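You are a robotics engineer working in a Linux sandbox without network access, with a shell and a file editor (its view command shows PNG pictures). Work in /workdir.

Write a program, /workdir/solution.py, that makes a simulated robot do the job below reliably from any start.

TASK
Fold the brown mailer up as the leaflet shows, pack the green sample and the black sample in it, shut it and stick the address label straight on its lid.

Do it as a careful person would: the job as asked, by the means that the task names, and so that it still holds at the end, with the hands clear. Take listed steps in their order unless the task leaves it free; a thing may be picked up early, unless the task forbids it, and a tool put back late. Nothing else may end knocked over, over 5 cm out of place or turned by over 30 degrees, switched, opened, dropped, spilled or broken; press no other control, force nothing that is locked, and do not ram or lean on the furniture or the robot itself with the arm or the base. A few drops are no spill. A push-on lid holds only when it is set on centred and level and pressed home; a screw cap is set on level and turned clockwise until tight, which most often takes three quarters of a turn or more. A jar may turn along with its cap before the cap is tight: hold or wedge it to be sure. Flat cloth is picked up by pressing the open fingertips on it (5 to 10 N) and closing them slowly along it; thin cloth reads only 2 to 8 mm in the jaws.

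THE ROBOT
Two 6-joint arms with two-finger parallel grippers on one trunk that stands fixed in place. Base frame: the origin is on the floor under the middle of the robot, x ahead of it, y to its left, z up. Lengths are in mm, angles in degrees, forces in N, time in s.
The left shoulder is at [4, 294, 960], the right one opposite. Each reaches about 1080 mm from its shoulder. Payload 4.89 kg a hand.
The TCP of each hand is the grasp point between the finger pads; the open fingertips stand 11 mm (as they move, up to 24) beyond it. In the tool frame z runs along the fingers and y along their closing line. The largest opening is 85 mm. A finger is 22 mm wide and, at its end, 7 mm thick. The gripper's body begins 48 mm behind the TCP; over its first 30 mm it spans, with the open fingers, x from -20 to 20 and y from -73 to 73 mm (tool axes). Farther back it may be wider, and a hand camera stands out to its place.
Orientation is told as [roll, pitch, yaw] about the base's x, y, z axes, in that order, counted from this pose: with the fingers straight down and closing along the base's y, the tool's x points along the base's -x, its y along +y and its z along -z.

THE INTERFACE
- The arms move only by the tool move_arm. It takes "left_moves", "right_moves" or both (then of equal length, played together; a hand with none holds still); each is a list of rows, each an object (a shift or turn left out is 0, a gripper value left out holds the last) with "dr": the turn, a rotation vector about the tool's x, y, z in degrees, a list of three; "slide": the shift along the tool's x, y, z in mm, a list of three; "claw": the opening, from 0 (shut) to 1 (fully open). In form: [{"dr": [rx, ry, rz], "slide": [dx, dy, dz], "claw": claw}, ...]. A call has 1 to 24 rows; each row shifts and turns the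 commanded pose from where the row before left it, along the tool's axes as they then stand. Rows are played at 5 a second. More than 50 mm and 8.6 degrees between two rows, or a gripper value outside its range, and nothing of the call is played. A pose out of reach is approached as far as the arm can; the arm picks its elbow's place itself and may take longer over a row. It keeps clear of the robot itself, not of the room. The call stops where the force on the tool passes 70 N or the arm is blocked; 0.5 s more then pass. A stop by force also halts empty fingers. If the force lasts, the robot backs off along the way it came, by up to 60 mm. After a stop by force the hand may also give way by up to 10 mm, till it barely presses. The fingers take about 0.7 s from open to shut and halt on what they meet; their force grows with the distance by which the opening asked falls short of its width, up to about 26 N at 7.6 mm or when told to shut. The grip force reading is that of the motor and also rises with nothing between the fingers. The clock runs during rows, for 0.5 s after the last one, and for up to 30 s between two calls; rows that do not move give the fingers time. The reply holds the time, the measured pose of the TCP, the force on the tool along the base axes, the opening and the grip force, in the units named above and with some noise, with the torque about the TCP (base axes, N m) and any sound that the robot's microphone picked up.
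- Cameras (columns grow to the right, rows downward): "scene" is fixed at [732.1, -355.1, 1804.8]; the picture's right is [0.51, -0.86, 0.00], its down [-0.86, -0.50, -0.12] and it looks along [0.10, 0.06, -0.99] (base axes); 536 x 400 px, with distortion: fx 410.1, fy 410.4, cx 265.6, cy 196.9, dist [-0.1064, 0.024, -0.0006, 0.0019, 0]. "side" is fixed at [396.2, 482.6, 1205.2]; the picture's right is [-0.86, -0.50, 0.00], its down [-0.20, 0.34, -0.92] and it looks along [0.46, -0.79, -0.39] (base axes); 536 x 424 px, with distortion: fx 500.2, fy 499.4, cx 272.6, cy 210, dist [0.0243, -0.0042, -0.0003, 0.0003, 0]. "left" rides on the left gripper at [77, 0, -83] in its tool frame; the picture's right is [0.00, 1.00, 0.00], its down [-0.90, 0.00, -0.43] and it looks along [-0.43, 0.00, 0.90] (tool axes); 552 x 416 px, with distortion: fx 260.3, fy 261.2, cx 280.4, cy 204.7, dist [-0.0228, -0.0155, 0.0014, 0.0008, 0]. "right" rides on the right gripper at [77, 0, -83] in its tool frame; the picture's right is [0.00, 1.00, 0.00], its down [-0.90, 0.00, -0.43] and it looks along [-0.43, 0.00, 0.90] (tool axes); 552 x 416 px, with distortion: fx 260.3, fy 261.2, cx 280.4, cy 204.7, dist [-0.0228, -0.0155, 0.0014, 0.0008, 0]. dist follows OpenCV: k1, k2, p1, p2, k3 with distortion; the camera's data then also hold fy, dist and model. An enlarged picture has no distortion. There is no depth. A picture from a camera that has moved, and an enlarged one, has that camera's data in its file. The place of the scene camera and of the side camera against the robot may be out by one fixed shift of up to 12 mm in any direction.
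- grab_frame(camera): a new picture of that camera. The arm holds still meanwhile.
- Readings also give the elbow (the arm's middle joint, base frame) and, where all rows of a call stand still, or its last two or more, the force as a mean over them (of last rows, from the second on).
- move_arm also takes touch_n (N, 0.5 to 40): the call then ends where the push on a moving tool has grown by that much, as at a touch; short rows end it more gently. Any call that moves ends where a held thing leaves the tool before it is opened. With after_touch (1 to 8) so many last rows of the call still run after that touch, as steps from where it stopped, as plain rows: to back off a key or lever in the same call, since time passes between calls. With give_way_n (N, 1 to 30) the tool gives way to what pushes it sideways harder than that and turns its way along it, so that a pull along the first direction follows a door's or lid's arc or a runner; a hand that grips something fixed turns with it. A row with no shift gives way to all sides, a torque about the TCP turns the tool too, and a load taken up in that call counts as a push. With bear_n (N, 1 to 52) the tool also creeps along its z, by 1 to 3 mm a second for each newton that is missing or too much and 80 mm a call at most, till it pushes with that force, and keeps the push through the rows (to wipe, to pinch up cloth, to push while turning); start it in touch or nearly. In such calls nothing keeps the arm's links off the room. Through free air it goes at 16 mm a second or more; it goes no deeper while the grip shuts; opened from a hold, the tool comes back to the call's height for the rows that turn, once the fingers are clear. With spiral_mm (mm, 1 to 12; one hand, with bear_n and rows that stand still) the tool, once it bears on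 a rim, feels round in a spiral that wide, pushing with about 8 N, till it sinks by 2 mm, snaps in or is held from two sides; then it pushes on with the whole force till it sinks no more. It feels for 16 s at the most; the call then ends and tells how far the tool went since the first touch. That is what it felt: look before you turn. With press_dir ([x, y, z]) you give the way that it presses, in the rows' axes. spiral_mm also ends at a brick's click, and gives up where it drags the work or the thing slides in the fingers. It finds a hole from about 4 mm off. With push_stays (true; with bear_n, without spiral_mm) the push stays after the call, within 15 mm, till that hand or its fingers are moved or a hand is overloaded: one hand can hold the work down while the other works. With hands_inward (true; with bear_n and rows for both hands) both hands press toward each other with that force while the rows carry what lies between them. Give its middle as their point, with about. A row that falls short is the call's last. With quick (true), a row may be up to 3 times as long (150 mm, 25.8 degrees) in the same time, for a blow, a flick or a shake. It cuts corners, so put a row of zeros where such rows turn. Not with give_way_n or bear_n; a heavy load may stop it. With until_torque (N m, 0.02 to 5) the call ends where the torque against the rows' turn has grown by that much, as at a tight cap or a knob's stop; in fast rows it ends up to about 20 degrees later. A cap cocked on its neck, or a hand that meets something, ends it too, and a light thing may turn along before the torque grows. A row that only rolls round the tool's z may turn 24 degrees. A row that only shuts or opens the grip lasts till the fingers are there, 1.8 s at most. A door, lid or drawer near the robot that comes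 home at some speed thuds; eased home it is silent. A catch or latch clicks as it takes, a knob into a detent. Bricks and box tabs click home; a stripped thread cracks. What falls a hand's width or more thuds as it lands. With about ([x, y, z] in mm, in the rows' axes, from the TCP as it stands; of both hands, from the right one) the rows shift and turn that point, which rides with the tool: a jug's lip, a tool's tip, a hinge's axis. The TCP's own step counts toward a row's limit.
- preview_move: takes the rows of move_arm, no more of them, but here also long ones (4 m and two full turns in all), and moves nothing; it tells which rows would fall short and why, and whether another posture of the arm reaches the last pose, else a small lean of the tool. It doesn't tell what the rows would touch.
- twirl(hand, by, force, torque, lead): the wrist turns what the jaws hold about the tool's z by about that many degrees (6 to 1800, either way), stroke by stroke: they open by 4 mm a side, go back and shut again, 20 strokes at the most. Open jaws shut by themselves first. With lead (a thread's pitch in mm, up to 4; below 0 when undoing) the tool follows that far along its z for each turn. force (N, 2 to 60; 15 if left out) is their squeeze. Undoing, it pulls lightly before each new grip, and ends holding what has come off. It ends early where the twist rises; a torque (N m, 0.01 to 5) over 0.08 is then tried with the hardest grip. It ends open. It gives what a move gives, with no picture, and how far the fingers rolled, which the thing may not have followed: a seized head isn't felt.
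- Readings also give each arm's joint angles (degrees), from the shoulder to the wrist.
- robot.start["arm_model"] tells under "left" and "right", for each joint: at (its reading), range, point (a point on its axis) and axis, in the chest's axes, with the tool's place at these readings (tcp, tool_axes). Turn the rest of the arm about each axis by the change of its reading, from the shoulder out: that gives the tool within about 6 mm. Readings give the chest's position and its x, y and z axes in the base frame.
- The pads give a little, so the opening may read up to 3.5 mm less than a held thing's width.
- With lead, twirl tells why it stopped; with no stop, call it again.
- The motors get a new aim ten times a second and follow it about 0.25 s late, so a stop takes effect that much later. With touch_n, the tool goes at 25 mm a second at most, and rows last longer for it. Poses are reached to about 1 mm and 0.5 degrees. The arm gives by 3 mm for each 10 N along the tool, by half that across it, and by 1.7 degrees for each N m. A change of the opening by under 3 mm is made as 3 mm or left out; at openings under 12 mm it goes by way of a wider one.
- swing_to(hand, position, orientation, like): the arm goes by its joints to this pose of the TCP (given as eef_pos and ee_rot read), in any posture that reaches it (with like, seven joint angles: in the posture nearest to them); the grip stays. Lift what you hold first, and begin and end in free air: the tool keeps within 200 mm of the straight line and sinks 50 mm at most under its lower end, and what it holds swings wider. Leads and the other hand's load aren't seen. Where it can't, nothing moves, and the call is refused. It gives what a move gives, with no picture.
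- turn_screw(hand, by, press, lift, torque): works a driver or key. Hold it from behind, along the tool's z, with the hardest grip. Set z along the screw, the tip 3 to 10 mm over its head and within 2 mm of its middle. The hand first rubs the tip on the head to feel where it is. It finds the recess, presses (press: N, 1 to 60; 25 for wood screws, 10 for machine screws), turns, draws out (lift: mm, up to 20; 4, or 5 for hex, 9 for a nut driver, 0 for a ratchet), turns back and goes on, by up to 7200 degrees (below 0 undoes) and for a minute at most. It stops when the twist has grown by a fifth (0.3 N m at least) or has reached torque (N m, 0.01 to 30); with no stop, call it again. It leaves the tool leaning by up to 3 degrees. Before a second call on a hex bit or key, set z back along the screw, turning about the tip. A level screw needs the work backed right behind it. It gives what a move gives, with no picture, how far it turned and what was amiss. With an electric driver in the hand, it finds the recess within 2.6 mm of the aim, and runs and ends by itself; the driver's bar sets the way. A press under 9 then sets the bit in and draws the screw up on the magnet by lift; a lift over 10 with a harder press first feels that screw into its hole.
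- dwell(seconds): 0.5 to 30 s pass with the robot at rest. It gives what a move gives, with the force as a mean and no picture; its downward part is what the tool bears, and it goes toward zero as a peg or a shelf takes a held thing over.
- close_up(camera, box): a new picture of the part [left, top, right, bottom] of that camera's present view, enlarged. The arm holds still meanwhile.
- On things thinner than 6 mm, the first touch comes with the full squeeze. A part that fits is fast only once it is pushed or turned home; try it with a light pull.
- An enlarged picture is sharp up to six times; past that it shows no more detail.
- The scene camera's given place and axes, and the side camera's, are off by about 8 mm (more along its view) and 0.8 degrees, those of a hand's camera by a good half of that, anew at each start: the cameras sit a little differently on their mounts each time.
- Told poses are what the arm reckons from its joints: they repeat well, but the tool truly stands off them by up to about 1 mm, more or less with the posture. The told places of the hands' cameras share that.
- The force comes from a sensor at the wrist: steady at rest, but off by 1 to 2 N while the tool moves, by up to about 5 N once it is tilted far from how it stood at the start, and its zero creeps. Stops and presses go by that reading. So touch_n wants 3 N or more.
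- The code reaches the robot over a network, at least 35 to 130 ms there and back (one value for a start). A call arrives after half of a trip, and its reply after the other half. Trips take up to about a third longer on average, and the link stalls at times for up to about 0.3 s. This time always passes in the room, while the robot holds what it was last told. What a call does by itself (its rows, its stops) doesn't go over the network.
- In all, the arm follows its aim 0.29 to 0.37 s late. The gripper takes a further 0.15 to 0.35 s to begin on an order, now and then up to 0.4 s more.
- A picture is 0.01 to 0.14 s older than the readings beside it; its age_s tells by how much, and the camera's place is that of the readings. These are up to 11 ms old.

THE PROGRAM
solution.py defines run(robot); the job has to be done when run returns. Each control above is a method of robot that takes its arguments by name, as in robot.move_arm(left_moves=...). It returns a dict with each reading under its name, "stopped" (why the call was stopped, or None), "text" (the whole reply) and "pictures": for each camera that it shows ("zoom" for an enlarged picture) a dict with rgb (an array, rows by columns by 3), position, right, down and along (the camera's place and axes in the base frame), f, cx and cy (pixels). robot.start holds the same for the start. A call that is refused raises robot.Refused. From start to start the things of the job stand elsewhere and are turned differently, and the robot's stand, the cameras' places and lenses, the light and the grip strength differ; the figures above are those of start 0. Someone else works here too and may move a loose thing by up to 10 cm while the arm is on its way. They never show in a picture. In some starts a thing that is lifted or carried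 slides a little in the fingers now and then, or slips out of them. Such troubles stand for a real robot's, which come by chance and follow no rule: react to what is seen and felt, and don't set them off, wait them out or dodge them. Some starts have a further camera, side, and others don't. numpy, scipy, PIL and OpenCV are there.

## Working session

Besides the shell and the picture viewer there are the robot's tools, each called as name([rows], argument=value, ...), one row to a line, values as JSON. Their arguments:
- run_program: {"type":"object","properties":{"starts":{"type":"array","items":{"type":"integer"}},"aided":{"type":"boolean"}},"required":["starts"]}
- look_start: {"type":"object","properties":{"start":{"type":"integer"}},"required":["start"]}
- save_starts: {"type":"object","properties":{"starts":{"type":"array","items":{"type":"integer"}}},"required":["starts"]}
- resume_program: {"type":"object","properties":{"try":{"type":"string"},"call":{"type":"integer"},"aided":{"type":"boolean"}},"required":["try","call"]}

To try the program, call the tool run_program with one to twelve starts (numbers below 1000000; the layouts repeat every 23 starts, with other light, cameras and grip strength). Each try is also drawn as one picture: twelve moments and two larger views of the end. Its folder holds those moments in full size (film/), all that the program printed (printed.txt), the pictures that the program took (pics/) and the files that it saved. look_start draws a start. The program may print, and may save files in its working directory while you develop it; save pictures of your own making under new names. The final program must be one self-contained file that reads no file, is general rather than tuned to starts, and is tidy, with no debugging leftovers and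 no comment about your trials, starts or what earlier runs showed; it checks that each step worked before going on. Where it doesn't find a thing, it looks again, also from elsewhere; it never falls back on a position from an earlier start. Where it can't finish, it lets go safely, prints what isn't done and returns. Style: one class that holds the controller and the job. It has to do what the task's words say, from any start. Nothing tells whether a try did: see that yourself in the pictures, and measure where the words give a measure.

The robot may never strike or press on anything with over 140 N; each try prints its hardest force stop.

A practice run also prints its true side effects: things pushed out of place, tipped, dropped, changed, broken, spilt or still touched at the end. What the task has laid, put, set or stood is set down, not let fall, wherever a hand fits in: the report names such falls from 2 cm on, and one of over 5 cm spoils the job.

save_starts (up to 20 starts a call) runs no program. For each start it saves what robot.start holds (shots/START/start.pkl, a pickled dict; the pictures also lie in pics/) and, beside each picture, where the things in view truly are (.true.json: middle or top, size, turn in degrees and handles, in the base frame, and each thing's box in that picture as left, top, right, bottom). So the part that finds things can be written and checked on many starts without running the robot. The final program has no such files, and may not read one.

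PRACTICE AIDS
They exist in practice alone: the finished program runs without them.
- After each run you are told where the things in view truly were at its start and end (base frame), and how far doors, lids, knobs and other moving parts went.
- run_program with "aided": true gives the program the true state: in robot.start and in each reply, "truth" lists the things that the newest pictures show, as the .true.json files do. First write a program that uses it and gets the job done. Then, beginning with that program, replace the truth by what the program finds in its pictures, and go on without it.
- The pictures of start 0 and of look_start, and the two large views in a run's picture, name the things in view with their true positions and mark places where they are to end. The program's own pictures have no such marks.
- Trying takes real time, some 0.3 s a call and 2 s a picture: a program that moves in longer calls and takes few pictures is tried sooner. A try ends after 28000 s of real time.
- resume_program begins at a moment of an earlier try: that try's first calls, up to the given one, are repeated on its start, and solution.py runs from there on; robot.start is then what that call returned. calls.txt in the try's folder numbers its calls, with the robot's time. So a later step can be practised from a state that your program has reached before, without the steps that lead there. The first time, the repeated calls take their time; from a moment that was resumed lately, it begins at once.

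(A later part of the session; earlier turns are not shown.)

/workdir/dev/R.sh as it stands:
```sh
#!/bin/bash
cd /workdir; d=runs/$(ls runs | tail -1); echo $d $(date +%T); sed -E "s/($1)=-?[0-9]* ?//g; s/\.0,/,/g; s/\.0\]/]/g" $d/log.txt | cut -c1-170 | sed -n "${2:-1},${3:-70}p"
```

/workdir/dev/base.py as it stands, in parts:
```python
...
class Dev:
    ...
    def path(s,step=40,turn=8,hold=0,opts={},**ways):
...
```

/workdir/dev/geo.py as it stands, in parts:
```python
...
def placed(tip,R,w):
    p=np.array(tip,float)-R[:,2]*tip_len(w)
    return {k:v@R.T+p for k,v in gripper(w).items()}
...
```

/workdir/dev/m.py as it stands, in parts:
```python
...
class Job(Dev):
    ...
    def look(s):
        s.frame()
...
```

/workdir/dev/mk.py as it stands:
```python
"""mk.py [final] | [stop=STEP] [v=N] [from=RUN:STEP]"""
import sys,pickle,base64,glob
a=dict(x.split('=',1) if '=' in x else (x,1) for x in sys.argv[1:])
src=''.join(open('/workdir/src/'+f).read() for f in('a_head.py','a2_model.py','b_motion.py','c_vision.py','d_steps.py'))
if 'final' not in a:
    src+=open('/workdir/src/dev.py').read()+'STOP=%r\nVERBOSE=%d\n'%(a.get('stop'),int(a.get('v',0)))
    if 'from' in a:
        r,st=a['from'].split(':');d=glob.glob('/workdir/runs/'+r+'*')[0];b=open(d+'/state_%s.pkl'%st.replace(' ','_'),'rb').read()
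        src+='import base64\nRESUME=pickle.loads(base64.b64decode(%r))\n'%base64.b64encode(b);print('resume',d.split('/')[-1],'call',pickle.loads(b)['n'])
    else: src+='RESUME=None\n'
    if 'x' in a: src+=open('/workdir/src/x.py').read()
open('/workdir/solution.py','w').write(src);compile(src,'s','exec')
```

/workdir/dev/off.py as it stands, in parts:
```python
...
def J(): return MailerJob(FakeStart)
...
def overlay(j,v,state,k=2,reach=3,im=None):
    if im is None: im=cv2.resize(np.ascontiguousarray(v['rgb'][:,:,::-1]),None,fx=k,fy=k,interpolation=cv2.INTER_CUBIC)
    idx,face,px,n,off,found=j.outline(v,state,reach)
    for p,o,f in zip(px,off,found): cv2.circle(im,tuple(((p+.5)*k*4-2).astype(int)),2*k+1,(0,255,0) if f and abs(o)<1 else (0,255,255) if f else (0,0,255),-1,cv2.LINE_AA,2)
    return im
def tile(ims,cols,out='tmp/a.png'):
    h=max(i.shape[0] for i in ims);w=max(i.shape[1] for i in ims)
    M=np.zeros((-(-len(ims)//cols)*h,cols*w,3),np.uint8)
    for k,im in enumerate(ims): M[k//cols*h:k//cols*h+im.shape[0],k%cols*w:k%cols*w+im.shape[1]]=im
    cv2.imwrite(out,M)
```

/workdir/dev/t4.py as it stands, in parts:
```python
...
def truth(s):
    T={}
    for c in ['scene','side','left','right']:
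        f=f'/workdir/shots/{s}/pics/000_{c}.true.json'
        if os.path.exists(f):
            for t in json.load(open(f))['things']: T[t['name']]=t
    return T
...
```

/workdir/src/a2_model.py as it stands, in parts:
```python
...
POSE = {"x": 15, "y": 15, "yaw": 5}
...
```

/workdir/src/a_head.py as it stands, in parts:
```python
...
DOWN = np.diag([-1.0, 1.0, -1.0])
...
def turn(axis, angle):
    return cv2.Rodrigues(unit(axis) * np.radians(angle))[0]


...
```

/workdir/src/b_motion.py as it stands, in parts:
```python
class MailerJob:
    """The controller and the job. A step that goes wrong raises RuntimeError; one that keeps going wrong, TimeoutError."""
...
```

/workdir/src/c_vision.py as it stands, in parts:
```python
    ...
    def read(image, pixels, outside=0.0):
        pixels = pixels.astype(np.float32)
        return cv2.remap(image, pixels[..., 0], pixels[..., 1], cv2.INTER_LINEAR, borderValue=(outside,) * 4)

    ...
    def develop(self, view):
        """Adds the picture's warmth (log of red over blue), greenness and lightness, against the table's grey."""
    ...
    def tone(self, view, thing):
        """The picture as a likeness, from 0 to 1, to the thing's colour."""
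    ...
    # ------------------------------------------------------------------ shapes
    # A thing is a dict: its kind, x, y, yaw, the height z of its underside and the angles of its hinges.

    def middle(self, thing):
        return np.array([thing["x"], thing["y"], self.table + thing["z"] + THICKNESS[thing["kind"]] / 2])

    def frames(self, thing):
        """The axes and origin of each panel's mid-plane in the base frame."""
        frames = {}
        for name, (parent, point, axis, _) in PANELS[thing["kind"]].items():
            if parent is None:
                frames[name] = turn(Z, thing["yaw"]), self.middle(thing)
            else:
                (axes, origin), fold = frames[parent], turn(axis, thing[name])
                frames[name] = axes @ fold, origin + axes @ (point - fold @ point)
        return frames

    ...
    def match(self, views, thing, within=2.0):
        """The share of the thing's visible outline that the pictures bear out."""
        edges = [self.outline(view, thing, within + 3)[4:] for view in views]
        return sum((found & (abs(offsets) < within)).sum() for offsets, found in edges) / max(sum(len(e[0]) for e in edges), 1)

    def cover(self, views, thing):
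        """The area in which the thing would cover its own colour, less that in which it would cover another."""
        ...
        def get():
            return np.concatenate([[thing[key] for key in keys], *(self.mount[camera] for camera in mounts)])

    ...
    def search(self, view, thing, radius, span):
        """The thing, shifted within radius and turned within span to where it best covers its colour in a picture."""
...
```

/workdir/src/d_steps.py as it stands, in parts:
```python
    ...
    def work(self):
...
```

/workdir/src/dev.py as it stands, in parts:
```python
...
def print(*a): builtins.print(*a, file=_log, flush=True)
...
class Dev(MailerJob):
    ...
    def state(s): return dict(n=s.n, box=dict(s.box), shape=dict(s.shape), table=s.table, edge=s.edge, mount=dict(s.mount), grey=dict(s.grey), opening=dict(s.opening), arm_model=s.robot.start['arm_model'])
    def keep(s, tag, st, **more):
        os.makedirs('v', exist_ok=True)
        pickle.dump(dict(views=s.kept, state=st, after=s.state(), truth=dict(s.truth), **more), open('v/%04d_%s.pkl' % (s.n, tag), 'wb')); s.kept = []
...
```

View /workdir/runs/051_start49/film.png

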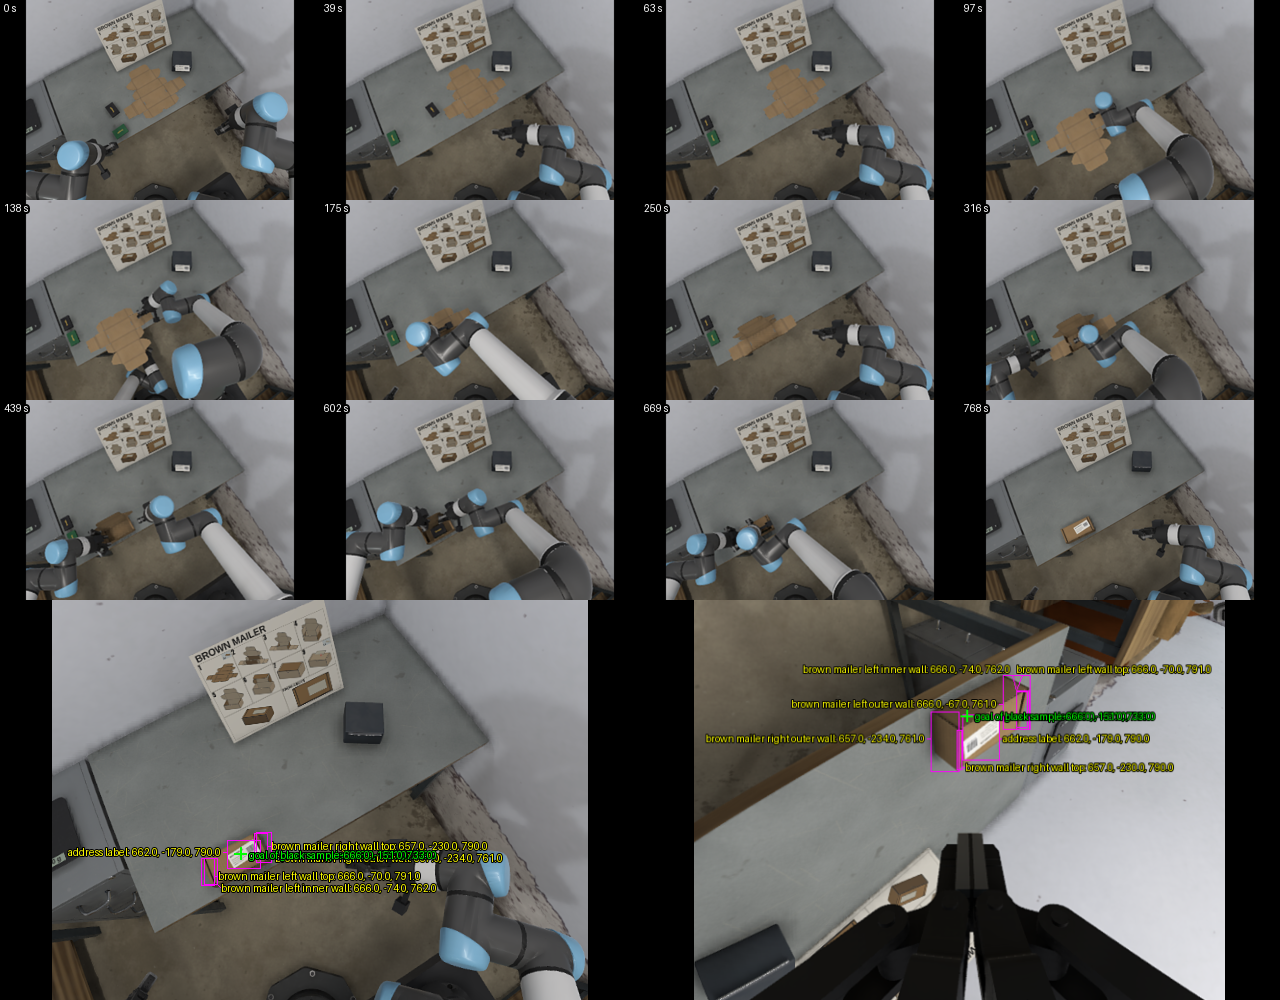

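```bash
cd /workdir && ls pics tmp | head -80; ls runs/051_start49 runs/051_start49/v | tail -50; ls runs/051_start49/pics | tail -8
```

```text
pics:

tmp:
a.png
b.png
mont.py
t1.py
t2.py
v0.png
v00.png
v01.png
v02.png
v03.png
v04.png
v05.png
v06.png
v07.png
v08.png
v09.png
v1.png
v10.png
v11.png
v12.png
v13.png
v14.png
v15.png
v16.png
v17.png
v18.png
v19.png
v2.png
v20.png
v3.png
v4.png
v5.png
film
film.png
log.txt
pics
printed.txt
solution.py
state_back_wall.pkl
state_back_wall_upright.pkl
state_find_the_blank.pkl
state_front_wall.pkl
state_lay_the_blank_out.pkl
state_left_ears.pkl
state_left_inner_wall.pkl
state_left_outer_wall.pkl
state_left_wing.pkl
state_make_room.pkl
state_pack_the_black_sample.pkl
state_pack_the_green_sample.pkl
state_right_ears.pkl
state_right_inner_wall.pkl
state_right_outer_wall.pkl
state_right_wing.pkl
state_shut_the_lid.pkl
state_stick_the_label_on.pkl
state_tuck_flap.pkl
v

runs/051_start49/v:
0012_cal.pkl
0047_locate.pkl
0070_locate.pkl
0087_cal.pkl
0108_locate.pkl
0122_locate.pkl
0144_locate.pkl
0157_locate.pkl
0176_locate.pkl
0195_locate.pkl
0211_locate.pkl
0227_locate.pkl
0240_locate.pkl
0270_locate.pkl
0300_locate.pkl
0322_locate.pkl
0345_locate.pkl
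0363_locate.pkl
0380_locate.pkl
0398_locate.pkl
0430_locate.pkl
0470_locate.pkl
520_zoom.json
520_zoom.png
521_zoom.json
521_zoom.png
522_zoom.json
522_zoom.png
523_zoom.json
523_zoom.png
```

```bash
cd /workdir && cat > src/x.py <<'E'
class Xp(Dev):
    def tr(s):
        m, l = s.truth.get('brown mailer'), s.seen.get('address label')
        return '[%d %d y%d]' % (*m['centre'][:2], m['yaw']) + (' L[%d %d %d y%d t%d]' % (*l['centre'], l['yaw'], l['tilt']) if l else '')
    def fit(s, views, thing, *a, **k):
        r = super().fit(views, thing, *a, **k)
        if thing['kind'] == 'label':
            print('   fit label %.1f %.1f z%.1f yaw %.1f m%.2f' % (r['x'], r['y'], r['z'], r['yaw'], MailerJob.match(s, views, r)))
            s.kept = s.kept[-3:]; s.keep('label', s.state(), label=r)
        return r
    def stick_label(s):
        p = s.robot.close_up(camera='scene', box=[175, 0, 375, 150])['pictures']['zoom']; cv2.imwrite('x_leaflet.png', p['rgb'][:, :, ::-1])
        super().stick_label()
def run(robot):
    try: Xp(robot).work()
    except Exception: print(traceback.format_exc())
E
python3 dev/mk.py from="051_start49:stick the label on" v=2 x
```

```text
resume 051_start49 call 430
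```

resume_program(try="051_start49", call=430, aided=true)

```text
start 49: the program ran to its end; ended at 770 s after 46 calls; force stops 0; side effects: none; picture: runs/052_start49/film.png
truly, at the start (base frame, mm): brown mailer middle [736.0, -434.0, 731.0], turned -88.0 degrees; green sample middle [653.0, -154.0, 738.0], turned 96.0 degrees; brown mailer inside top [740.0, -434.0, 733.0], turned -88.0 degrees; black sample middle [792.0, -169.0, 738.0], turned 9.0 degrees; address label middle [792.0, -656.0, 806.0], turned -122.0 degrees; brown mailer left inner wall middle [730.0, -257.0, 731.0], turned to -0.0 degrees (shut 90.0, open 0.0); brown mailer left wall top middle [731.0, -289.0, 731.0], turned to -0.0 degrees (shut 90.0, open 0.0); brown mailer left front ear middle [663.0, -339.0, 731.0], turned to -0.0 degrees (shut 90.0, open 0.0); brown mailer left outer wall middle [732.0, -322.0, 731.0], turned to -0.0 degrees (shut 90.0, open 0.0); brown mailer right front ear middle [670.0, -534.0, 731.0], turned to -0.0 degrees (shut 90.0, open 0.0); brown mailer left back ear middle [802.0, -335.0, 731.0], turned to 0.0 degrees (shut 90.0, open 0.0); brown mailer front wall middle [665.0, -437.0, 731.0], turned to 0.0 degrees (shut 90.0, open 0.0)
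truly, at the end (base frame, mm): brown mailer middle [662.0, -151.0, 731.0], turned -93.0 degrees; green sample middle [660.0, -150.0, 741.0], turned 87.0 degrees; brown mailer inside top [666.0, -151.0, 733.0], turned -93.0 degrees; black sample middle [660.0, -151.0, 758.0], turned -93.0 degrees; address label middle [663.0, -180.0, 790.0], turned -86.0 degrees; brown mailer right wall top middle [658.0, -231.0, 790.0], turned to 94.1 degrees (shut 90.0, open 0.0); brown mailer left wall top middle [665.0, -71.0, 791.0], turned to 89.5 degrees (shut 90.0, open 0.0); brown mailer right front ear middle [634.0, -230.0, 759.0], turned to 89.3 degrees (shut 90.0, open 0.0); brown mailer left front ear middle [641.0, -70.0, 759.0], turned to 89.3 degrees (shut 90.0, open 0.0); brown mailer right outer wall middle [658.0, -234.0, 761.0], turned to 89.5 degrees (shut 90.0, open 0.0); brown mailer right inner wall middle [658.0, -227.0, 761.0], turned to 85.2 degrees (shut 90.0, open 0.0); brown mailer right lid wing middle [661.0, -221.0, 768.0], turned to 95.7 degrees (shut 90.0, open 0.0); brown mailer left outer wall middle [665.0, -67.0, 761.0], turned to 89.5 degrees (shut 90.0, open 0.0); brown mailer left inner wall middle [665.0, -75.0, 762.0], turned to 89.8 degrees (shut 90.0, open 0.0); brown mailer left lid wing middle [667.0, -81.0, 768.0], turned to 96.3 degrees (shut 90.0, open 0.0); brown mailer right back ear middle [681.0, -232.0, 759.0], turned to 89.3 degrees (shut 90.0, open 0.0)
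truly, parts that move: brown mailer left inner wall turns from 90 (shut) to 0 (open) degrees: -0 at the start, -0 to 99.8 on the way, 89.8 at the end; brown mailer left wall top turns from 90 (shut) to 0 (open) degrees: -0 at the start, -0 to 99.2 on the way, 89.5 at the end; brown mailer left front ear turns from 90 (shut) to 0 (open) degrees: -0 at the start, -21.5 to 158.3 on the way, 89.3 at the end; brown mailer left outer wall turns from 90 (shut) to 0 (open) degrees: -0 at the start, -0.2 to 90.4 on the way, 89.5 at the end; brown mailer right front ear turns from 90 (shut) to 0 (open) degrees: -0 at the start, -21.5 to 160.4 on the way, 89.3 at the end; brown mailer left back ear turns from 90 (shut) to 0 (open) degrees: 0 at the start, -19.3 to 151.1 on the way, 89.3 at the end; brown mailer front wall turns from 90 (shut) to 0 (open) degrees: 0 at the start, 0 to 146 on the way, 89.1 at the end; brown mailer right outer wall turns from 90 (shut) to 0 (open) degrees: -0 at the start, -0.2 to 90.5 on the way, 89.5 at the end
```

```bash
cd /workdir && dev/R.sh "RFE|RBE|LFE|LBE|ROW|RWTt|RIW" 1 70; ls runs/052*/v
```

```text
runs/052_start49 21:48:09
== #434 t696 stick the label on
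   fit label 601.2 -90.7 z61.0 yaw -44.7 m0.00
   fit label 792.2 -656.7 z75.7 yaw 57.9 m1.00
    #438 {'l': [-0, 0, -1]} [0, 0] [661 -151 y-93] L[792 -656 806 y-122 t0]
    #439 {'r': [-2, 0, 2]} [26.5, 0] [661 -151 y-93] L[792 -656 806 y-122 t0]
   fit label 790.7 -652.9 z75.8 yaw 238.0 m0.94
    #441 {'r': [-2, 1, 2]} [26.5, 0] [661 -151 y-93] L[792 -656 806 y-122 t0]
   fit label 790.8 -652.9 z75.5 yaw 237.9 m0.97
    #443 {'r': [-3, -0, 2]} [26.5, 0] [661 -151 y-93] L[792 -656 806 y-122 t0]
    #444 {'r': [-3, 0, 2]} [26.5, 0] [661 -151 y-93] L[792 -656 806 y-122 t0]
    #445 {'r': [-2, 1, 3]} [13.7, 0] [661 -151 y-93] L[792 -656 807 y-122 t0]
    #446 {'r': [-2, -0, 1]} [13.3, 0] [661 -151 y-93] L[792 -656 810 y-122 t0]
    #447 {'r': [-3, -1, 2]} [0.4, 0] [661 -151 y-93] L[791 -657 814 y-122 t0]
    #448 {'r': [-2, 0, 1]} [0.4, 0] [661 -151 y-93] L[790 -660 827 y-122 t30]
    #449 {'r': [-3, -0, 1]} [0.4, 0] [661 -151 y-93] L[788 -662 876 y-122 t41]
    #450 {'r': [-0, -1, 2]} [0.4, 0] [661 -151 y-93] L[673 -216 845 y-95 t37]
    #451 {'r': [0, -1, 2]} [0.4, 0] [661 -151 y-93] L[663 -178 843 y-93 t37]
   fit label 662.0 -174.7 z126.0 yaw -101.1 m0.60
    #453 {'r': [-0, 0, 2]} [0.4, 0] [661 -151 y-93] L[662 -185 822 y-84 t36]
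    #454 {'r': [1, -1, 2]} [0.4, 0] [661 -151 y-93] L[662 -182 802 y-84 t12]
    #455 {'l': [-0, -0, -1]} [0.4, 0] [661 -151 y-93] L[662 -182 802 y-84 t12]
    #456 {'l': [-4, 3, 19]} [0.4, 0] [661 -151 y-93] L[662 -182 801 y-84 t11]
    #457 {'r': [1, -1, 2]} [10.1, 0] [661 -151 y-93] L[662 -183 800 y-86 t3]
    #458 {'r': [1, -1, 2]} [10.1, 0] [661 -151 y-93] L[662 -179 792 y-86 t3]
    #459 {'r': [0, -1, 3]} [10.1, 0] [661 -151 y-93] L[662 -179 792 y-86 t3]
    #460 {'r': [1, -0, 1]} [10.1, 0] [661 -151 y-93] L[662 -179 792 y-86 t3]
    #461 {'r': [4, -2, 0]} [0, 0] [661 -151 y-93] L[662 -179 792 y-86 t3]
    #462 {'l': [0, -1, -1]} [0, 0] [661 -151 y-93] L[662 -179 790 y-86 t3]
    #463 {'l': [-3, 2, 12]} [0, 0] [661 -151 y-93] L[663 -179 790 y-86 t3]
    #464 {'l': [-0, -0, -1]} [0, 0] [661 -151 y-93] L[663 -179 790 y-86 t3]
    #465 {'l': [-3, 2, 12]} [0, 0] [662 -151 y-93] L[663 -180 790 y-86 t3]
    #466 {'l': [0, -0, -0]} [0, 0] [662 -151 y-93] L[663 -180 790 y-86 t3]
    #467 {'l': [-4, 2, 12]} [0, 0] [662 -151 y-93] L[663 -180 790 y-86 t3]
    #468 {'l': [0, -0, -1]} [0, 0] [662 -151 y-93] L[663 -180 790 y-86 t3]
    #469 {'l': [-2, 2, 12]} [0, 0] [662 -151 y-93] L[663 -180 790 y-86 t3]
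    #470 {'l': [0, -0, -1]} [0, 0] [662 -151 y-93] L[663 -180 790 y-86 t3]
    #471 {'l': [-1, -1, 1]} [0, 0] [662 -151 y-93] L[663 -180 790 y-86 t3]
  #474 t769 locate d64 y-151 yaw-92.7 err(-0.1 0.2 0.3) m1.00 FW=90 BW=91 /94 /85
   fit label 662.4 -179.2 z61.0 yaw -85.4 m1.00
The mailer is folded, packed, shut and labelled.
0435_label.pkl
0437_label.pkl
0440_label.pkl
0442_label.pkl
0452_label.pkl
0474_locate.pkl
0475_label.pkl
```

```bash
cd /workdir && python3 - <<'E'
s=open('src/c_vision.py').read()
s=s.replace('frames[name] = turn(Z, thing["yaw"]), self.middle(thing)','frames[name] = turn(Z, thing["yaw"]) @ turn(Y, thing.get("pitch", 0)), self.middle(thing)')
s=s.replace("# A thing is a dict: its kind, x, y, yaw, the height z of its underside and the angles of its hinges.","# A thing is a dict: its kind, x, y, yaw, the height z of its underside, the angles of its hinges and maybe a pitch.")
open('src/c_vision.py','w').write(s)
E
cat > tmp/t2.py <<'E'
import sys; sys.path.insert(0,'dev')
from off import *
d=pickle.load(open('runs/052_start49/v/0452_label.pkl','rb'))
j=J()
for k in('box','table','edge','mount','grey'): setattr(j,k,d['state'][k])
v=j.develop(d['views'][-1]);print(d['truth']['address label'])
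e=dict(j.box,kind='label',z=113,pitch=37);e['x'],e['y'],_=j.placed(j.box,(27*X,DOWN))[0][0]
l=j.fit([v],j.search(v,e,30,24),{**POSE,'pitch':3});print({k:l[k] for k in('x','y','z','yaw','pitch')},j.match([v],l),j.box['yaw'])
tile([overlay(j,v,l,k=1),cv2.imread('runs/052_start49/x_leaflet.png')],2)
E
rm -f tmp/a.png; python3 tmp/t2.py
```

```text
{'name': 'address label', 'centre': [663.0, -178.0, 843.0], 'size': [85.0, 40.0, 0.0], 'yaw': -93.0, 'tilt': 37, 'foot_top_z': [819.0, 867.0]}
{'x': np.float64(663.9550989928225), 'y': np.float64(-177.8683688700631), 'z': 113, 'yaw': np.float64(-93.53187837619363), 'pitch': np.float64(34.633693287070265)} 1.0 -92.71167270651128
```

View /workdir/tmp/a.png

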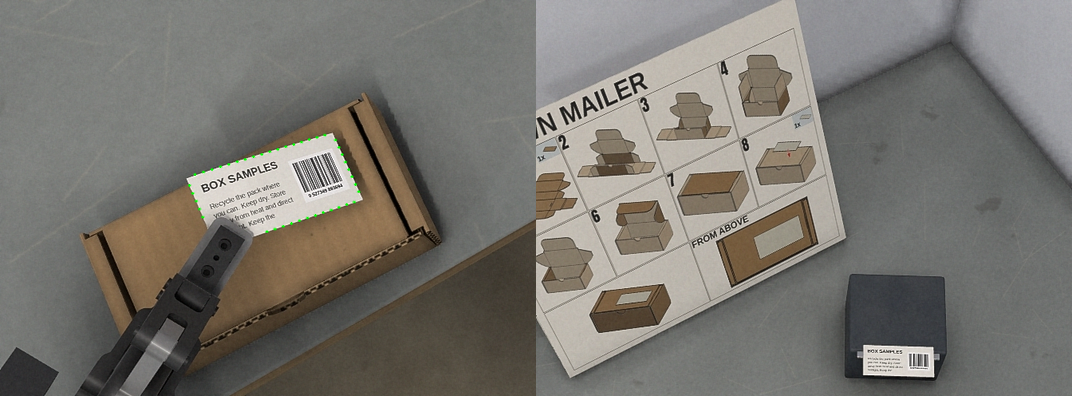

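```bash
cd /workdir && cat > tmp/t3.py <<'E'
import sys; sys.path.insert(0,'dev')
from off import *
ims=[]
for s in (46,47,48,49,51,53,55,58):
    d=pickle.load(open('runs/051_start%d/v/0012_cal.pkl'%s,'rb'))
    v=[v for v in d['views'] if v['camera']=='scene'][0]
    f=sorted(glob.glob('runs/051_start%d/film/*.png'%s))[0]
    im=cv2.imread(f);print(f,im.shape)
    g=cv2.cvtColor(im,cv2.COLOR_BGR2GRAY)
    ims.append(cv2.resize(im[:200,100:400],None,fx=1.2,fy=1.2,interpolation=cv2.INTER_CUBIC))
tile(ims,4)
im=cv2.imread('runs/052_start49/x_leaflet.png');cv2.imwrite('tmp/b.png',cv2.resize(im[180:300,165:300],None,fx=6,fy=6,interpolation=cv2.INTER_CUBIC))
E
rm -f tmp/a.png; python3 tmp/t3.py | head -2
```

```text
runs/051_start46/film/00_0s.png (400, 640, 3)
runs/051_start47/film/00_0s.png (400, 640, 3)
```

View /workdir/tmp/a.png

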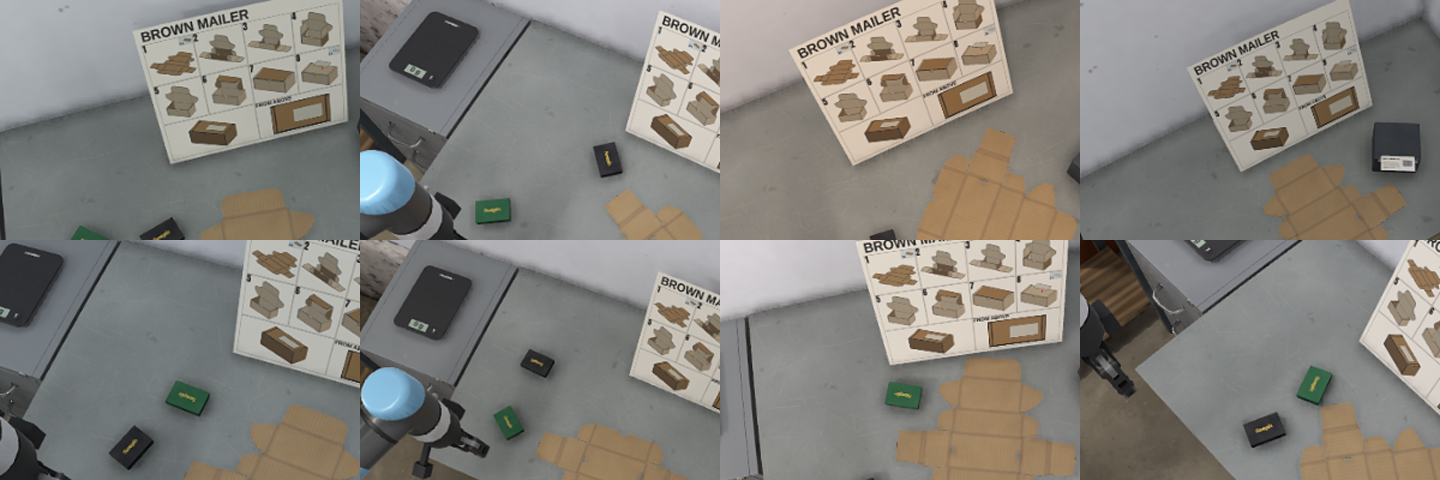

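View /workdir/tmp/b.png

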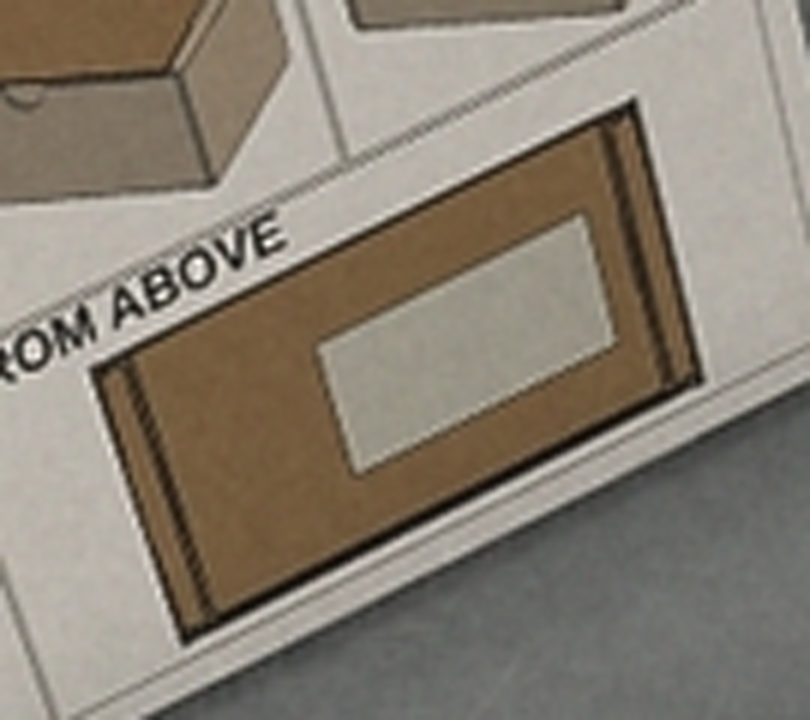

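```bash
cd /workdir && python3 - <<'E'
import cv2,numpy as np
H=cv2.getPerspectiveTransform(np.float32([(93,368),(634,100),(703,381),(187,644)]),np.float32([(-84.8,43.2),(84.8,43.2),(84.8,-43.2),(-84.8,-43.2)]))
p=cv2.perspectiveTransform(np.float32([[(318,347),(584,211),(615,346),(357,477)]]),H)[0];print(p.round(1),p.mean(0))
E
for s in 46 51 53; do ls runs/051_start$s/v | grep -v locate; done; grep -n "" runs/051_start46/calls.txt | sed -n 398,430p | cut -c1-110
```

```text
[[-22.7  19.5]
 [ 62.5  20.4]
 [ 61.4 -20.7]
 [-22.9 -20.9]] [19.57251   -0.4264536]
0012_cal.pkl
0086_cal.pkl
0433_confirm.pkl
0443_confirm.pkl
0012_cal.pkl
0018_pick.pkl
0025_pick.pkl
0032_pick.pkl
0039_pick.pkl
0012_cal.pkl
0017_pick.pkl
0023_pick.pkl
0029_pick.pkl
0035_pick.pkl
398:398 645.7 s move_arm
399:399 645.8 s close_up
400:400 645.8 s close_up
401:401 645.9 s close_up
402:402 647.3 s move_arm
403:403 650.2 s move_arm
404:404 651.5 s move_arm
405:405 656.6 s move_arm
406:406 657.7 s move_arm
407:407 659.8 s move_arm
408:408 662.4 s move_arm
409:409 664.1 s move_arm
410:410 666.5 s move_arm
411:411 668.9 s move_arm
412:412 670.7 s move_arm
413:413 672.4 s move_arm
414:414 674.1 s move_arm
415:415 676.0 s move_arm
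416:416 678.2 s move_arm
417:417 679.7 s move_arm
418:418 681.2 s move_arm
419:419 682.6 s move_arm
420:420 683.9 s move_arm
421:421 688.4 s dwell
422:422 689.9 s move_arm
423:423 691.4 s move_arm
424:424 693.7 s move_arm
425:425 697.5 s move_arm
426:426 698.6 s move_arm
427:427 698.6 s close_up
428:428 698.7 s close_up
429:429 698.7 s close_up
430:430 702.7 s move_arm
```

```bash
cd /workdir && cat >> dev/off.py <<'E'
def load(p):
    d=pickle.load(open(p,'rb'));j=J()
    for k in('box','shape','table','edge','mount','grey'): setattr(j,k,d['state'][k] if k!='grey' else d['after'][k])
    return j,d,[j.develop(v) for v in d['views']]
def picview(j,f,camera):
    m=json.load(open(f[:-3]+'json'))
    return j.develop(dict(camera=camera,rgb=cv2.imread(f)[:,:,::-1],f=m['f'],centre=np.array([m['cx'],m['cy']]),position=np.array(m['position']),axes=np.array([m['right'],m['down'],m['along']]),robot=np.array([[0,0,-999,1.]])))
def grey(a): return cv2.cvtColor((np.clip(a,0,1)*255).astype(np.uint8),cv2.COLOR_GRAY2BGR)
E
cat > tmp/t2.py <<'E'
import sys; sys.path.insert(0,'dev')
from off import *
j,d,vs=load('runs/051_start51/v/0018_pick.pkl')
v=vs[-1];s=j.fit([v],j.search(v,d['sample'],20,8),POSE)
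ims=[overlay(j,v,s,k=1),grey(j.tone(v,s)/1.6)]
j,d,vs=load('runs/051_start48/v/0459_locate.pkl')
import re
fs=sorted(glob.glob('runs/051_start48/pics/*.png'))
k=[f for f in fs if json.load(open(f[:-3]+'json')).get('t',0)>=717][:6];print(k, json.load(open(fs[-1][:-3]+'json')))
tile(ims,2)
E
rm -f tmp/a.png; python3 tmp/t2.py; ls runs/051_start48/pics | tail -90 | grep png | tr '\n' ' '
```

```text
[] {'position': [483.1, -261.1, 1773.8], 'right': [-0.3957, -0.9184, 0.0], 'down': [-0.8944, 0.3853, -0.227], 'along': [0.2085, -0.0898, -0.9739], 'f': 2238.5, 'cx': 663.5, 'cy': -41.0, 'age_s': 0.064}
434_zoom.png 435_zoom.png 436_zoom.png 448_zoom.png 449_zoom.png 450_zoom.png 452_zoom.png 453_zoom.png 454_zoom.png 467_zoom.png 468_zoom.png 469_zoom.png 471_zoom.png 472_zoom.png 473_zoom.png 498_zoom.png 499_zoom.png 500_zoom.png 501_zoom.png 502_zoom.png 503_zoom.png 504_zoom.png 505_zoom.png 506_zoom.png 508_zoom.png 509_zoom.png 510_zoom.png 511_zoom.png 512_zoom.png 513_zoom.png 514_zoom.png 515_zoom.png 516_zoom.png 517_zoom.png 518_zoom.png 519_zoom.png 520_zoom.png 521_zoom.png 524_zoom.png 526_zoom.png 536_zoom.png 557_zoom.png 558_zoom.png 559_zoom.png 560_zoom.png 
```

View /workdir/tmp/a.png

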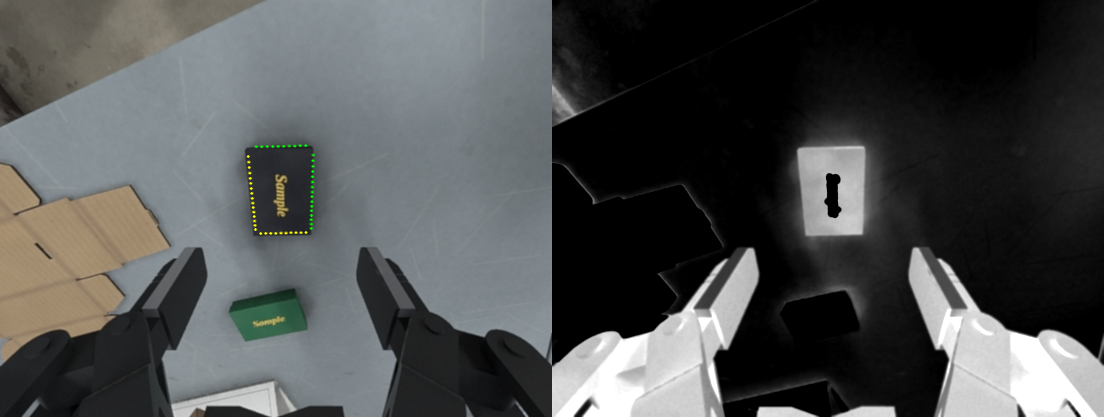

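```bash
cd /workdir && cat > tmp/t2.py <<'E'
import sys; sys.path.insert(0,'dev')
from off import *
j,d,vs=load('runs/051_start48/v/0459_locate.pkl')
ims=[]
for n,c in((502,'scene'),(503,'left'),(504,'right')):
    v=picview(j,'runs/051_start48/pics/%d_zoom.png'%n,c)
    g=dict(kind="feeder", x=860, y=-650, z=0, yaw=0)
    t=j.fit([v],j.search(v,g,280,44),POSE);print(t,j.match([v],t),j.match([v],t,3),j.cover([v],t))
    if c!='left': ims+=[overlay(j,v,t,k=1),grey(j.tone(v,t))]
tile(ims,2)
E
rm -f tmp/a.png; python3 tmp/t2.py
```

```text
{'kind': 'feeder', 'x': np.float64(729.021596554042), 'y': np.float64(-670.5094387829757), 'z': 0, 'yaw': np.float64(22.455770961254114)} 0.6956521739130435 0.8043478260869565 14210.645135846882
{'kind': 'feeder', 'x': np.float64(718.8722431412098), 'y': np.float64(-655.7500806559615), 'z': 0, 'yaw': np.float64(23.039856050543015)} 0.6847826086956522 0.6739130434782609 10215.890315931207
{'kind': 'feeder', 'x': np.float64(1031.1144988436963), 'y': np.float64(-522.1634874339006), 'z': 0, 'yaw': np.float64(24.280193990682644)} 0.2391304347826087 0.31521739130434784 18833.949296170806
```

View /workdir/tmp/a.png

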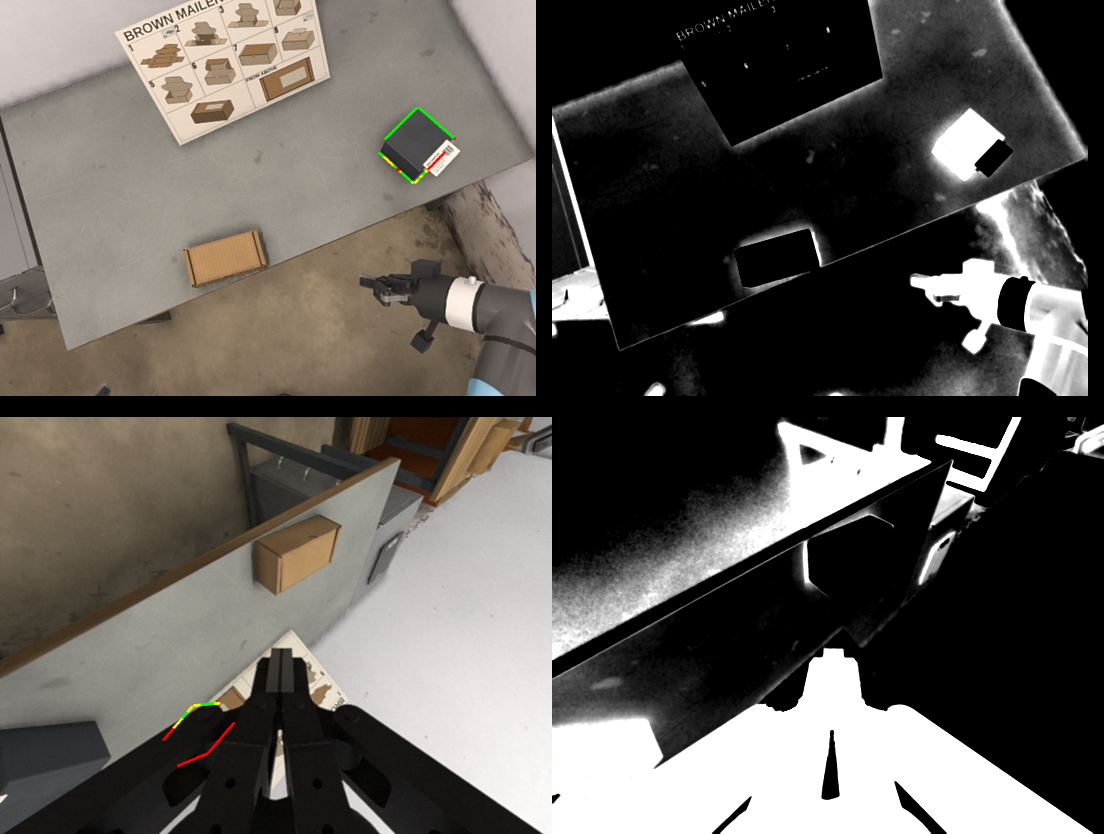

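```bash
cd /workdir && cat > src/x.py <<'E'
class Xp(Dev):
    def attempt(s, name, action, done, look):
        action(); look(); raise KeyError
    def bring(s, *a): pass
def run(robot):
    try: Xp(robot).work()
    except Exception: print('end')
E
python3 dev/mk.py from="051_start46:shut the lid" v=2 x
```

```text
resume 051_start46 call 397
```

resume_program(try="051_start46", call=397, aided=true)

```text
start 46: the program ran to its end; ended at 698 s after 36 calls; force stops 0; side effects: none; picture: runs/053_start46/film.png
truly, at the start (base frame, mm): brown mailer middle [731.0, -270.0, 731.0], turned -95.0 degrees; green sample middle [933.0, 70.0, 738.0], turned 49.0 degrees; brown mailer inside top [735.0, -270.0, 733.0], turned -95.0 degrees; black sample middle [907.0, -84.0, 738.0], turned -73.0 degrees; address label middle [939.0, -631.0, 806.0], turned -89.0 degrees; brown mailer right front ear middle [653.0, -361.0, 731.0], turned to -0.0 degrees (shut 90.0, open 0.0); brown mailer right inner wall middle [715.0, -447.0, 731.0], turned to -0.0 degrees (shut 90.0, open 0.0); brown mailer right wall top middle [718.0, -415.0, 731.0], turned to -0.0 degrees (shut 90.0, open 0.0); brown mailer right outer wall middle [721.0, -383.0, 731.0], turned to -0.0 degrees (shut 90.0, open 0.0); brown mailer front wall middle [661.0, -264.0, 731.0], turned to -0.0 degrees (shut 90.0, open 0.0); brown mailer left front ear middle [671.0, -167.0, 731.0], turned to -0.0 degrees (shut 90.0, open 0.0); brown mailer right back ear middle [791.0, -373.0, 731.0], turned to 0.0 degrees (shut 90.0, open 0.0); brown mailer left inner wall middle [747.0, -93.0, 731.0], turned to -0.0 degrees (shut 90.0, open 0.0); brown mailer left wall top middle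 [744.0, -125.0, 731.0], turned to -0.0 degrees (shut 90.0, open 0.0); brown mailer left outer wall middle [741.0, -158.0, 731.0], turned to -0.0 degrees (shut 90.0, open 0.0); brown mailer back wall middle [802.0, -276.0, 731.0], turned to -0.0 degrees (shut 90.0, open 0.0)
truly, at the end (base frame, mm): brown mailer middle [709.0, -153.0, 731.0], turned -95.0 degrees; green sample middle [711.0, -154.0, 741.0], turned -95.0 degrees; brown mailer inside top [713.0, -153.0, 733.0], turned -95.0 degrees; black sample middle [709.0, -154.0, 758.0], turned 85.0 degrees; address label middle [939.0, -631.0, 806.0], turned -89.0 degrees; brown mailer right wall top middle [702.0, -233.0, 790.0], turned to 93.6 degrees (shut 90.0, open 0.0); brown mailer right front ear middle [678.0, -231.0, 759.0], turned to 89.3 degrees (shut 90.0, open 0.0); brown mailer left wall top middle [717.0, -73.0, 790.0], turned to 94.0 degrees (shut 90.0, open 0.0); brown mailer left front ear middle [692.0, -71.0, 759.0], turned to 89.3 degrees (shut 90.0, open 0.0); brown mailer right outer wall middle [702.0, -236.0, 761.0], turned to 89.5 degrees (shut 90.0, open 0.0); brown mailer right inner wall middle [703.0, -229.0, 761.0], turned to 85.7 degrees (shut 90.0, open 0.0); brown mailer right lid wing middle [706.0, -223.0, 768.0], turned to 95.6 degrees (shut 90.0, open 0.0); brown mailer left outer wall middle [717.0, -70.0, 761.0], turned to 89.5 degrees (shut 90.0, open 0.0); brown mailer left inner wall middle [716.0, -77.0, 761.0], turned to 85.3 degrees (shut 90.0, open 0.0); brown mailer left lid wing middle [718.0, -83.0, 768.0], turned to 95.4 degrees (shut 90.0, open 0.0); brown mailer right back ear middle [726.0, -235.0, 759.0], turned to 89.3 degrees (shut 90.0, open 0.0)
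truly, parts that move: brown mailer right front ear turns from 90 (shut) to 0 (open) degrees: -0 at the start, -19.8 to 157.8 on the way, 89.3 at the end; brown mailer right inner wall turns from 90 (shut) to 0 (open) degrees: -0 at the start, -0 to 100.8 on the way, 85.7 at the end; brown mailer right wall top turns from 90 (shut) to 0 (open) degrees: -0 at the start, -0 to 99.9 on the way, 93.6 at the end; brown mailer right outer wall turns from 90 (shut) to 0 (open) degrees: -0 at the start, -0.2 to 90.5 on the way, 89.5 at the end; brown mailer front wall turns from 90 (shut) to 0 (open) degrees: -0 at the start, -0 to 145.4 on the way, 89.2 at the end; brown mailer left front ear turns from 90 (shut) to 0 (open) degrees: -0 at the start, -19.8 to 156.3 on the way, 89.3 at the end; brown mailer right back ear turns from 90 (shut) to 0 (open) degrees: 0 at the start, -16 to 153.2 on the way, 89.3 at the end; brown mailer left inner wall turns from 90 (shut) to 0 (open) degrees: -0 at the start, -0 to 99.4 on the way, 85.3 at the end
```

```bash
cd /workdir && dev/R.sh "RFE|RBE|LFE|LBE|ROW|RWTt|RIW|LOW|LWTt|LIW" 1 40
```

```text
runs/053_start46 22:02:57
== #401 t643 shut the lid
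    #402 {'l': [1, -0, 0]} [0, 40.5] [718 -150 731 y-90 t0] BW=90 FW=90 LLW=96 RLW=96 TF=55
    #406 {'l': [1, 0, 0]} [0, 40.5] [718 -150 731 y-90 t0] BW=90 FW=90 LLW=96 RLW=96 TF=55
    #407 {'l': [1, 0, 15]} [0, 34] [719 -151 731 y-90 t0] BW=90 FW=90 LLW=96 RLW=96 TF=55
    #408 {'l': [-1, 0, 14]} [0, 41.6] [719 -151 731 y-90 t0] BW=90 FW=90 LLW=96 RLW=96 TF=55
    #409 {'r': [-0, 1, 1]} [85.1, 42] [719 -151 731 y-90 t0] BW=90 FW=90 LLW=96 RLW=96 TF=55
    #410 {'r': [2, 3, 3]} [85.1, 42] [719 -151 731 y-90 t0] FW=90 LLW=96 L=37 RLW=96 TF=54
    #411 {'r': [0, 1, 2]} [60.4, 42] [717 -151 731 y-91 t0] FW=90 LLW=96 L=37 RLW=96 TF=61
    #412 {'r': [-1, -1, 2]} [56.4, 42] [717 -151 731 y-91 t0] FW=90 LLW=96 L=39 RLW=96 TF=80
    #413 {'r': [-3, -2, 3]} [50, 42] [717 -151 731 y-91 t0] FW=90 LLW=96 L=39 RLW=96 TF=101
    #414 {'r': [-1, -2, 3]} [37.2, 42] [717 -151 731 y-91 t0] BW=91 FW=90 LLW=96 L=35 RLW=96 TF=121
    #415 {'r': [-1, -3, 4]} [35.5, 42] [717 -151 731 y-91 t0] BW=91 FW=90 LLW=96 L=41 RLW=96 TF=122
    #416 text: stopped in row 4 (right hand): the held thing left the tool; the commanded pose is now the measured one
    #416 {'r': [0, -2, 2]} [35.9, 40.5] [717 -151 732 y-91 t0] BW=91 FW=90 LLW=96 L=46 RLW=96 TF=120
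    #417 {'r': [-4, -2, 8]} [35.9, 40.1] [717 -151 731 y-91 t0] BW=91 FW=90 LLW=96 L=49 RLW=96 TF=119
    #418 {'r': [-3, -0, 7]} [36.5, 40.1] [717 -151 731 y-91 t0] BW=91 FW=90 LLW=96 L=58 RLW=96 TF=115
    #419 {'r': [2, -1, 6]} [80.8, 40.5] [714 -152 731 y-92 t0] FW=89 LLW=96 L=54 RLW=96 TF=109
    #420 {'r': [3, -3, 4]} [80.8, 40.5] [709 -153 731 y-95 t0] FW=89 LLW=96 L=63 RLW=96 TF=107
    #421 {'r': [2, -2, 4]} [80.4, 40.5] [709 -153 731 y-95 t0] FW=89 LLW=96 L=77 RLW=96 TF=101
    #422 {'r': [-1, -2, 4]} [80.4, 40.5] [709 -153 731 y-95 t0] FW=89 LLW=96 L=85 RLW=96 TF=95
    #423 {'r': [-0, -3, 5]} [80.4, 40.5] [709 -153 731 y-95 t0] FW=89 LLW=96 L=89 RLW=96 TF=91
    #424 {'r': [0, -0, 7]} [80.8, 40.5] [709 -153 731 y-95 t0] FW=89 LLW=96 L=92 RLW=96 TF=88
    #426 {'r': [-1, -0, 0]} [80, 40.5] [709 -153 731 y-95 t0] FW=89 LLW=96 L=92 RLW=96 TF=88
    #427 {'r': [-1, -0, -0]} [80, 40.5] [709 -153 731 y-95 t0] BW=91 FW=89 LLW=95 L=92 TF=88
    #428 {'l': [0, -0, -0]} [79.6, 40.1] [709 -153 731 y-95 t0] FW=89 LLW=95 L=92 RLW=96 TF=88
    #429 {'r': [-3, 1, 0], 'l': [-1, -1, -0]} [0, 0] [709 -153 731 y-95 t0] LLW=95 RLW=96 
    #430 {'l': [-1, -1, -1]} [0, 0] [709 -153 731 y-95 t0] LLW=95 RLW=96 
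  #433 t697 locate d62 y-153 yaw-95.1 err(0.6 -0.2 -0.1) m1.00 FW=90 BW=91 L=92 TF=88 /94 /86 /94 /85
end
```

```bash
cd /workdir && cat > tmp/t2.py <<'E'
import sys; sys.path.insert(0,'dev')
from off import *
ims=[]
for n in('0429','0439'):
    j,d,vs=load('runs/051_start46/v/%s_locate.pkl'%n)
    b=d['after']['box'];print(len(vs),{k:round(float(b[k])) for k in('x','y','yaw','back wall','lid','tuck flap')},d['truth']['brown mailer'],[ (k,v['now']) for k,v in d['truth'].items() if k in('lid','back wall','tuck flap')],[round(j.match([v],b),2) for v in vs])
    ims+=[cv2.resize(overlay(j,v,b,k=1),(480,360)) for v in (vs[-1] if len(vs)>3 else vs[0],vs[1],vs[2])]
tile(ims,3)
E
rm -f tmp/a.png; python3 tmp/t2.py
```

```text
3 {'x': 662, 'y': -155, 'yaw': -92, 'back wall': 85, 'lid': 13, 'tuck flap': 74} {'name': 'brown mailer', 'centre': [670.0, -155.0, 731.0], 'size': [166.0, 83.0, 3.0], 'yaw': -92.0, 'tilt': 0, 'foot_top_z': [730.0, 733.0]} [('back wall', 89.8), ('lid', 10.5), ('tuck flap', 72.3)] [np.float64(0.62), np.float64(0.91), np.float64(0.9)]
3 {'x': 663, 'y': -160, 'yaw': -92, 'back wall': 83, 'lid': 12, 'tuck flap': 61} {'name': 'brown mailer', 'centre': [675.0, -160.0, 731.0], 'size': [166.0, 83.0, 3.0], 'yaw': -92.0, 'tilt': 0, 'foot_top_z': [730.0, 733.0]} [('back wall', 89.7), ('lid', 9.2), ('tuck flap', 72.4)] [np.float64(0.5), np.float64(0.78), np.float64(0.76)]
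```

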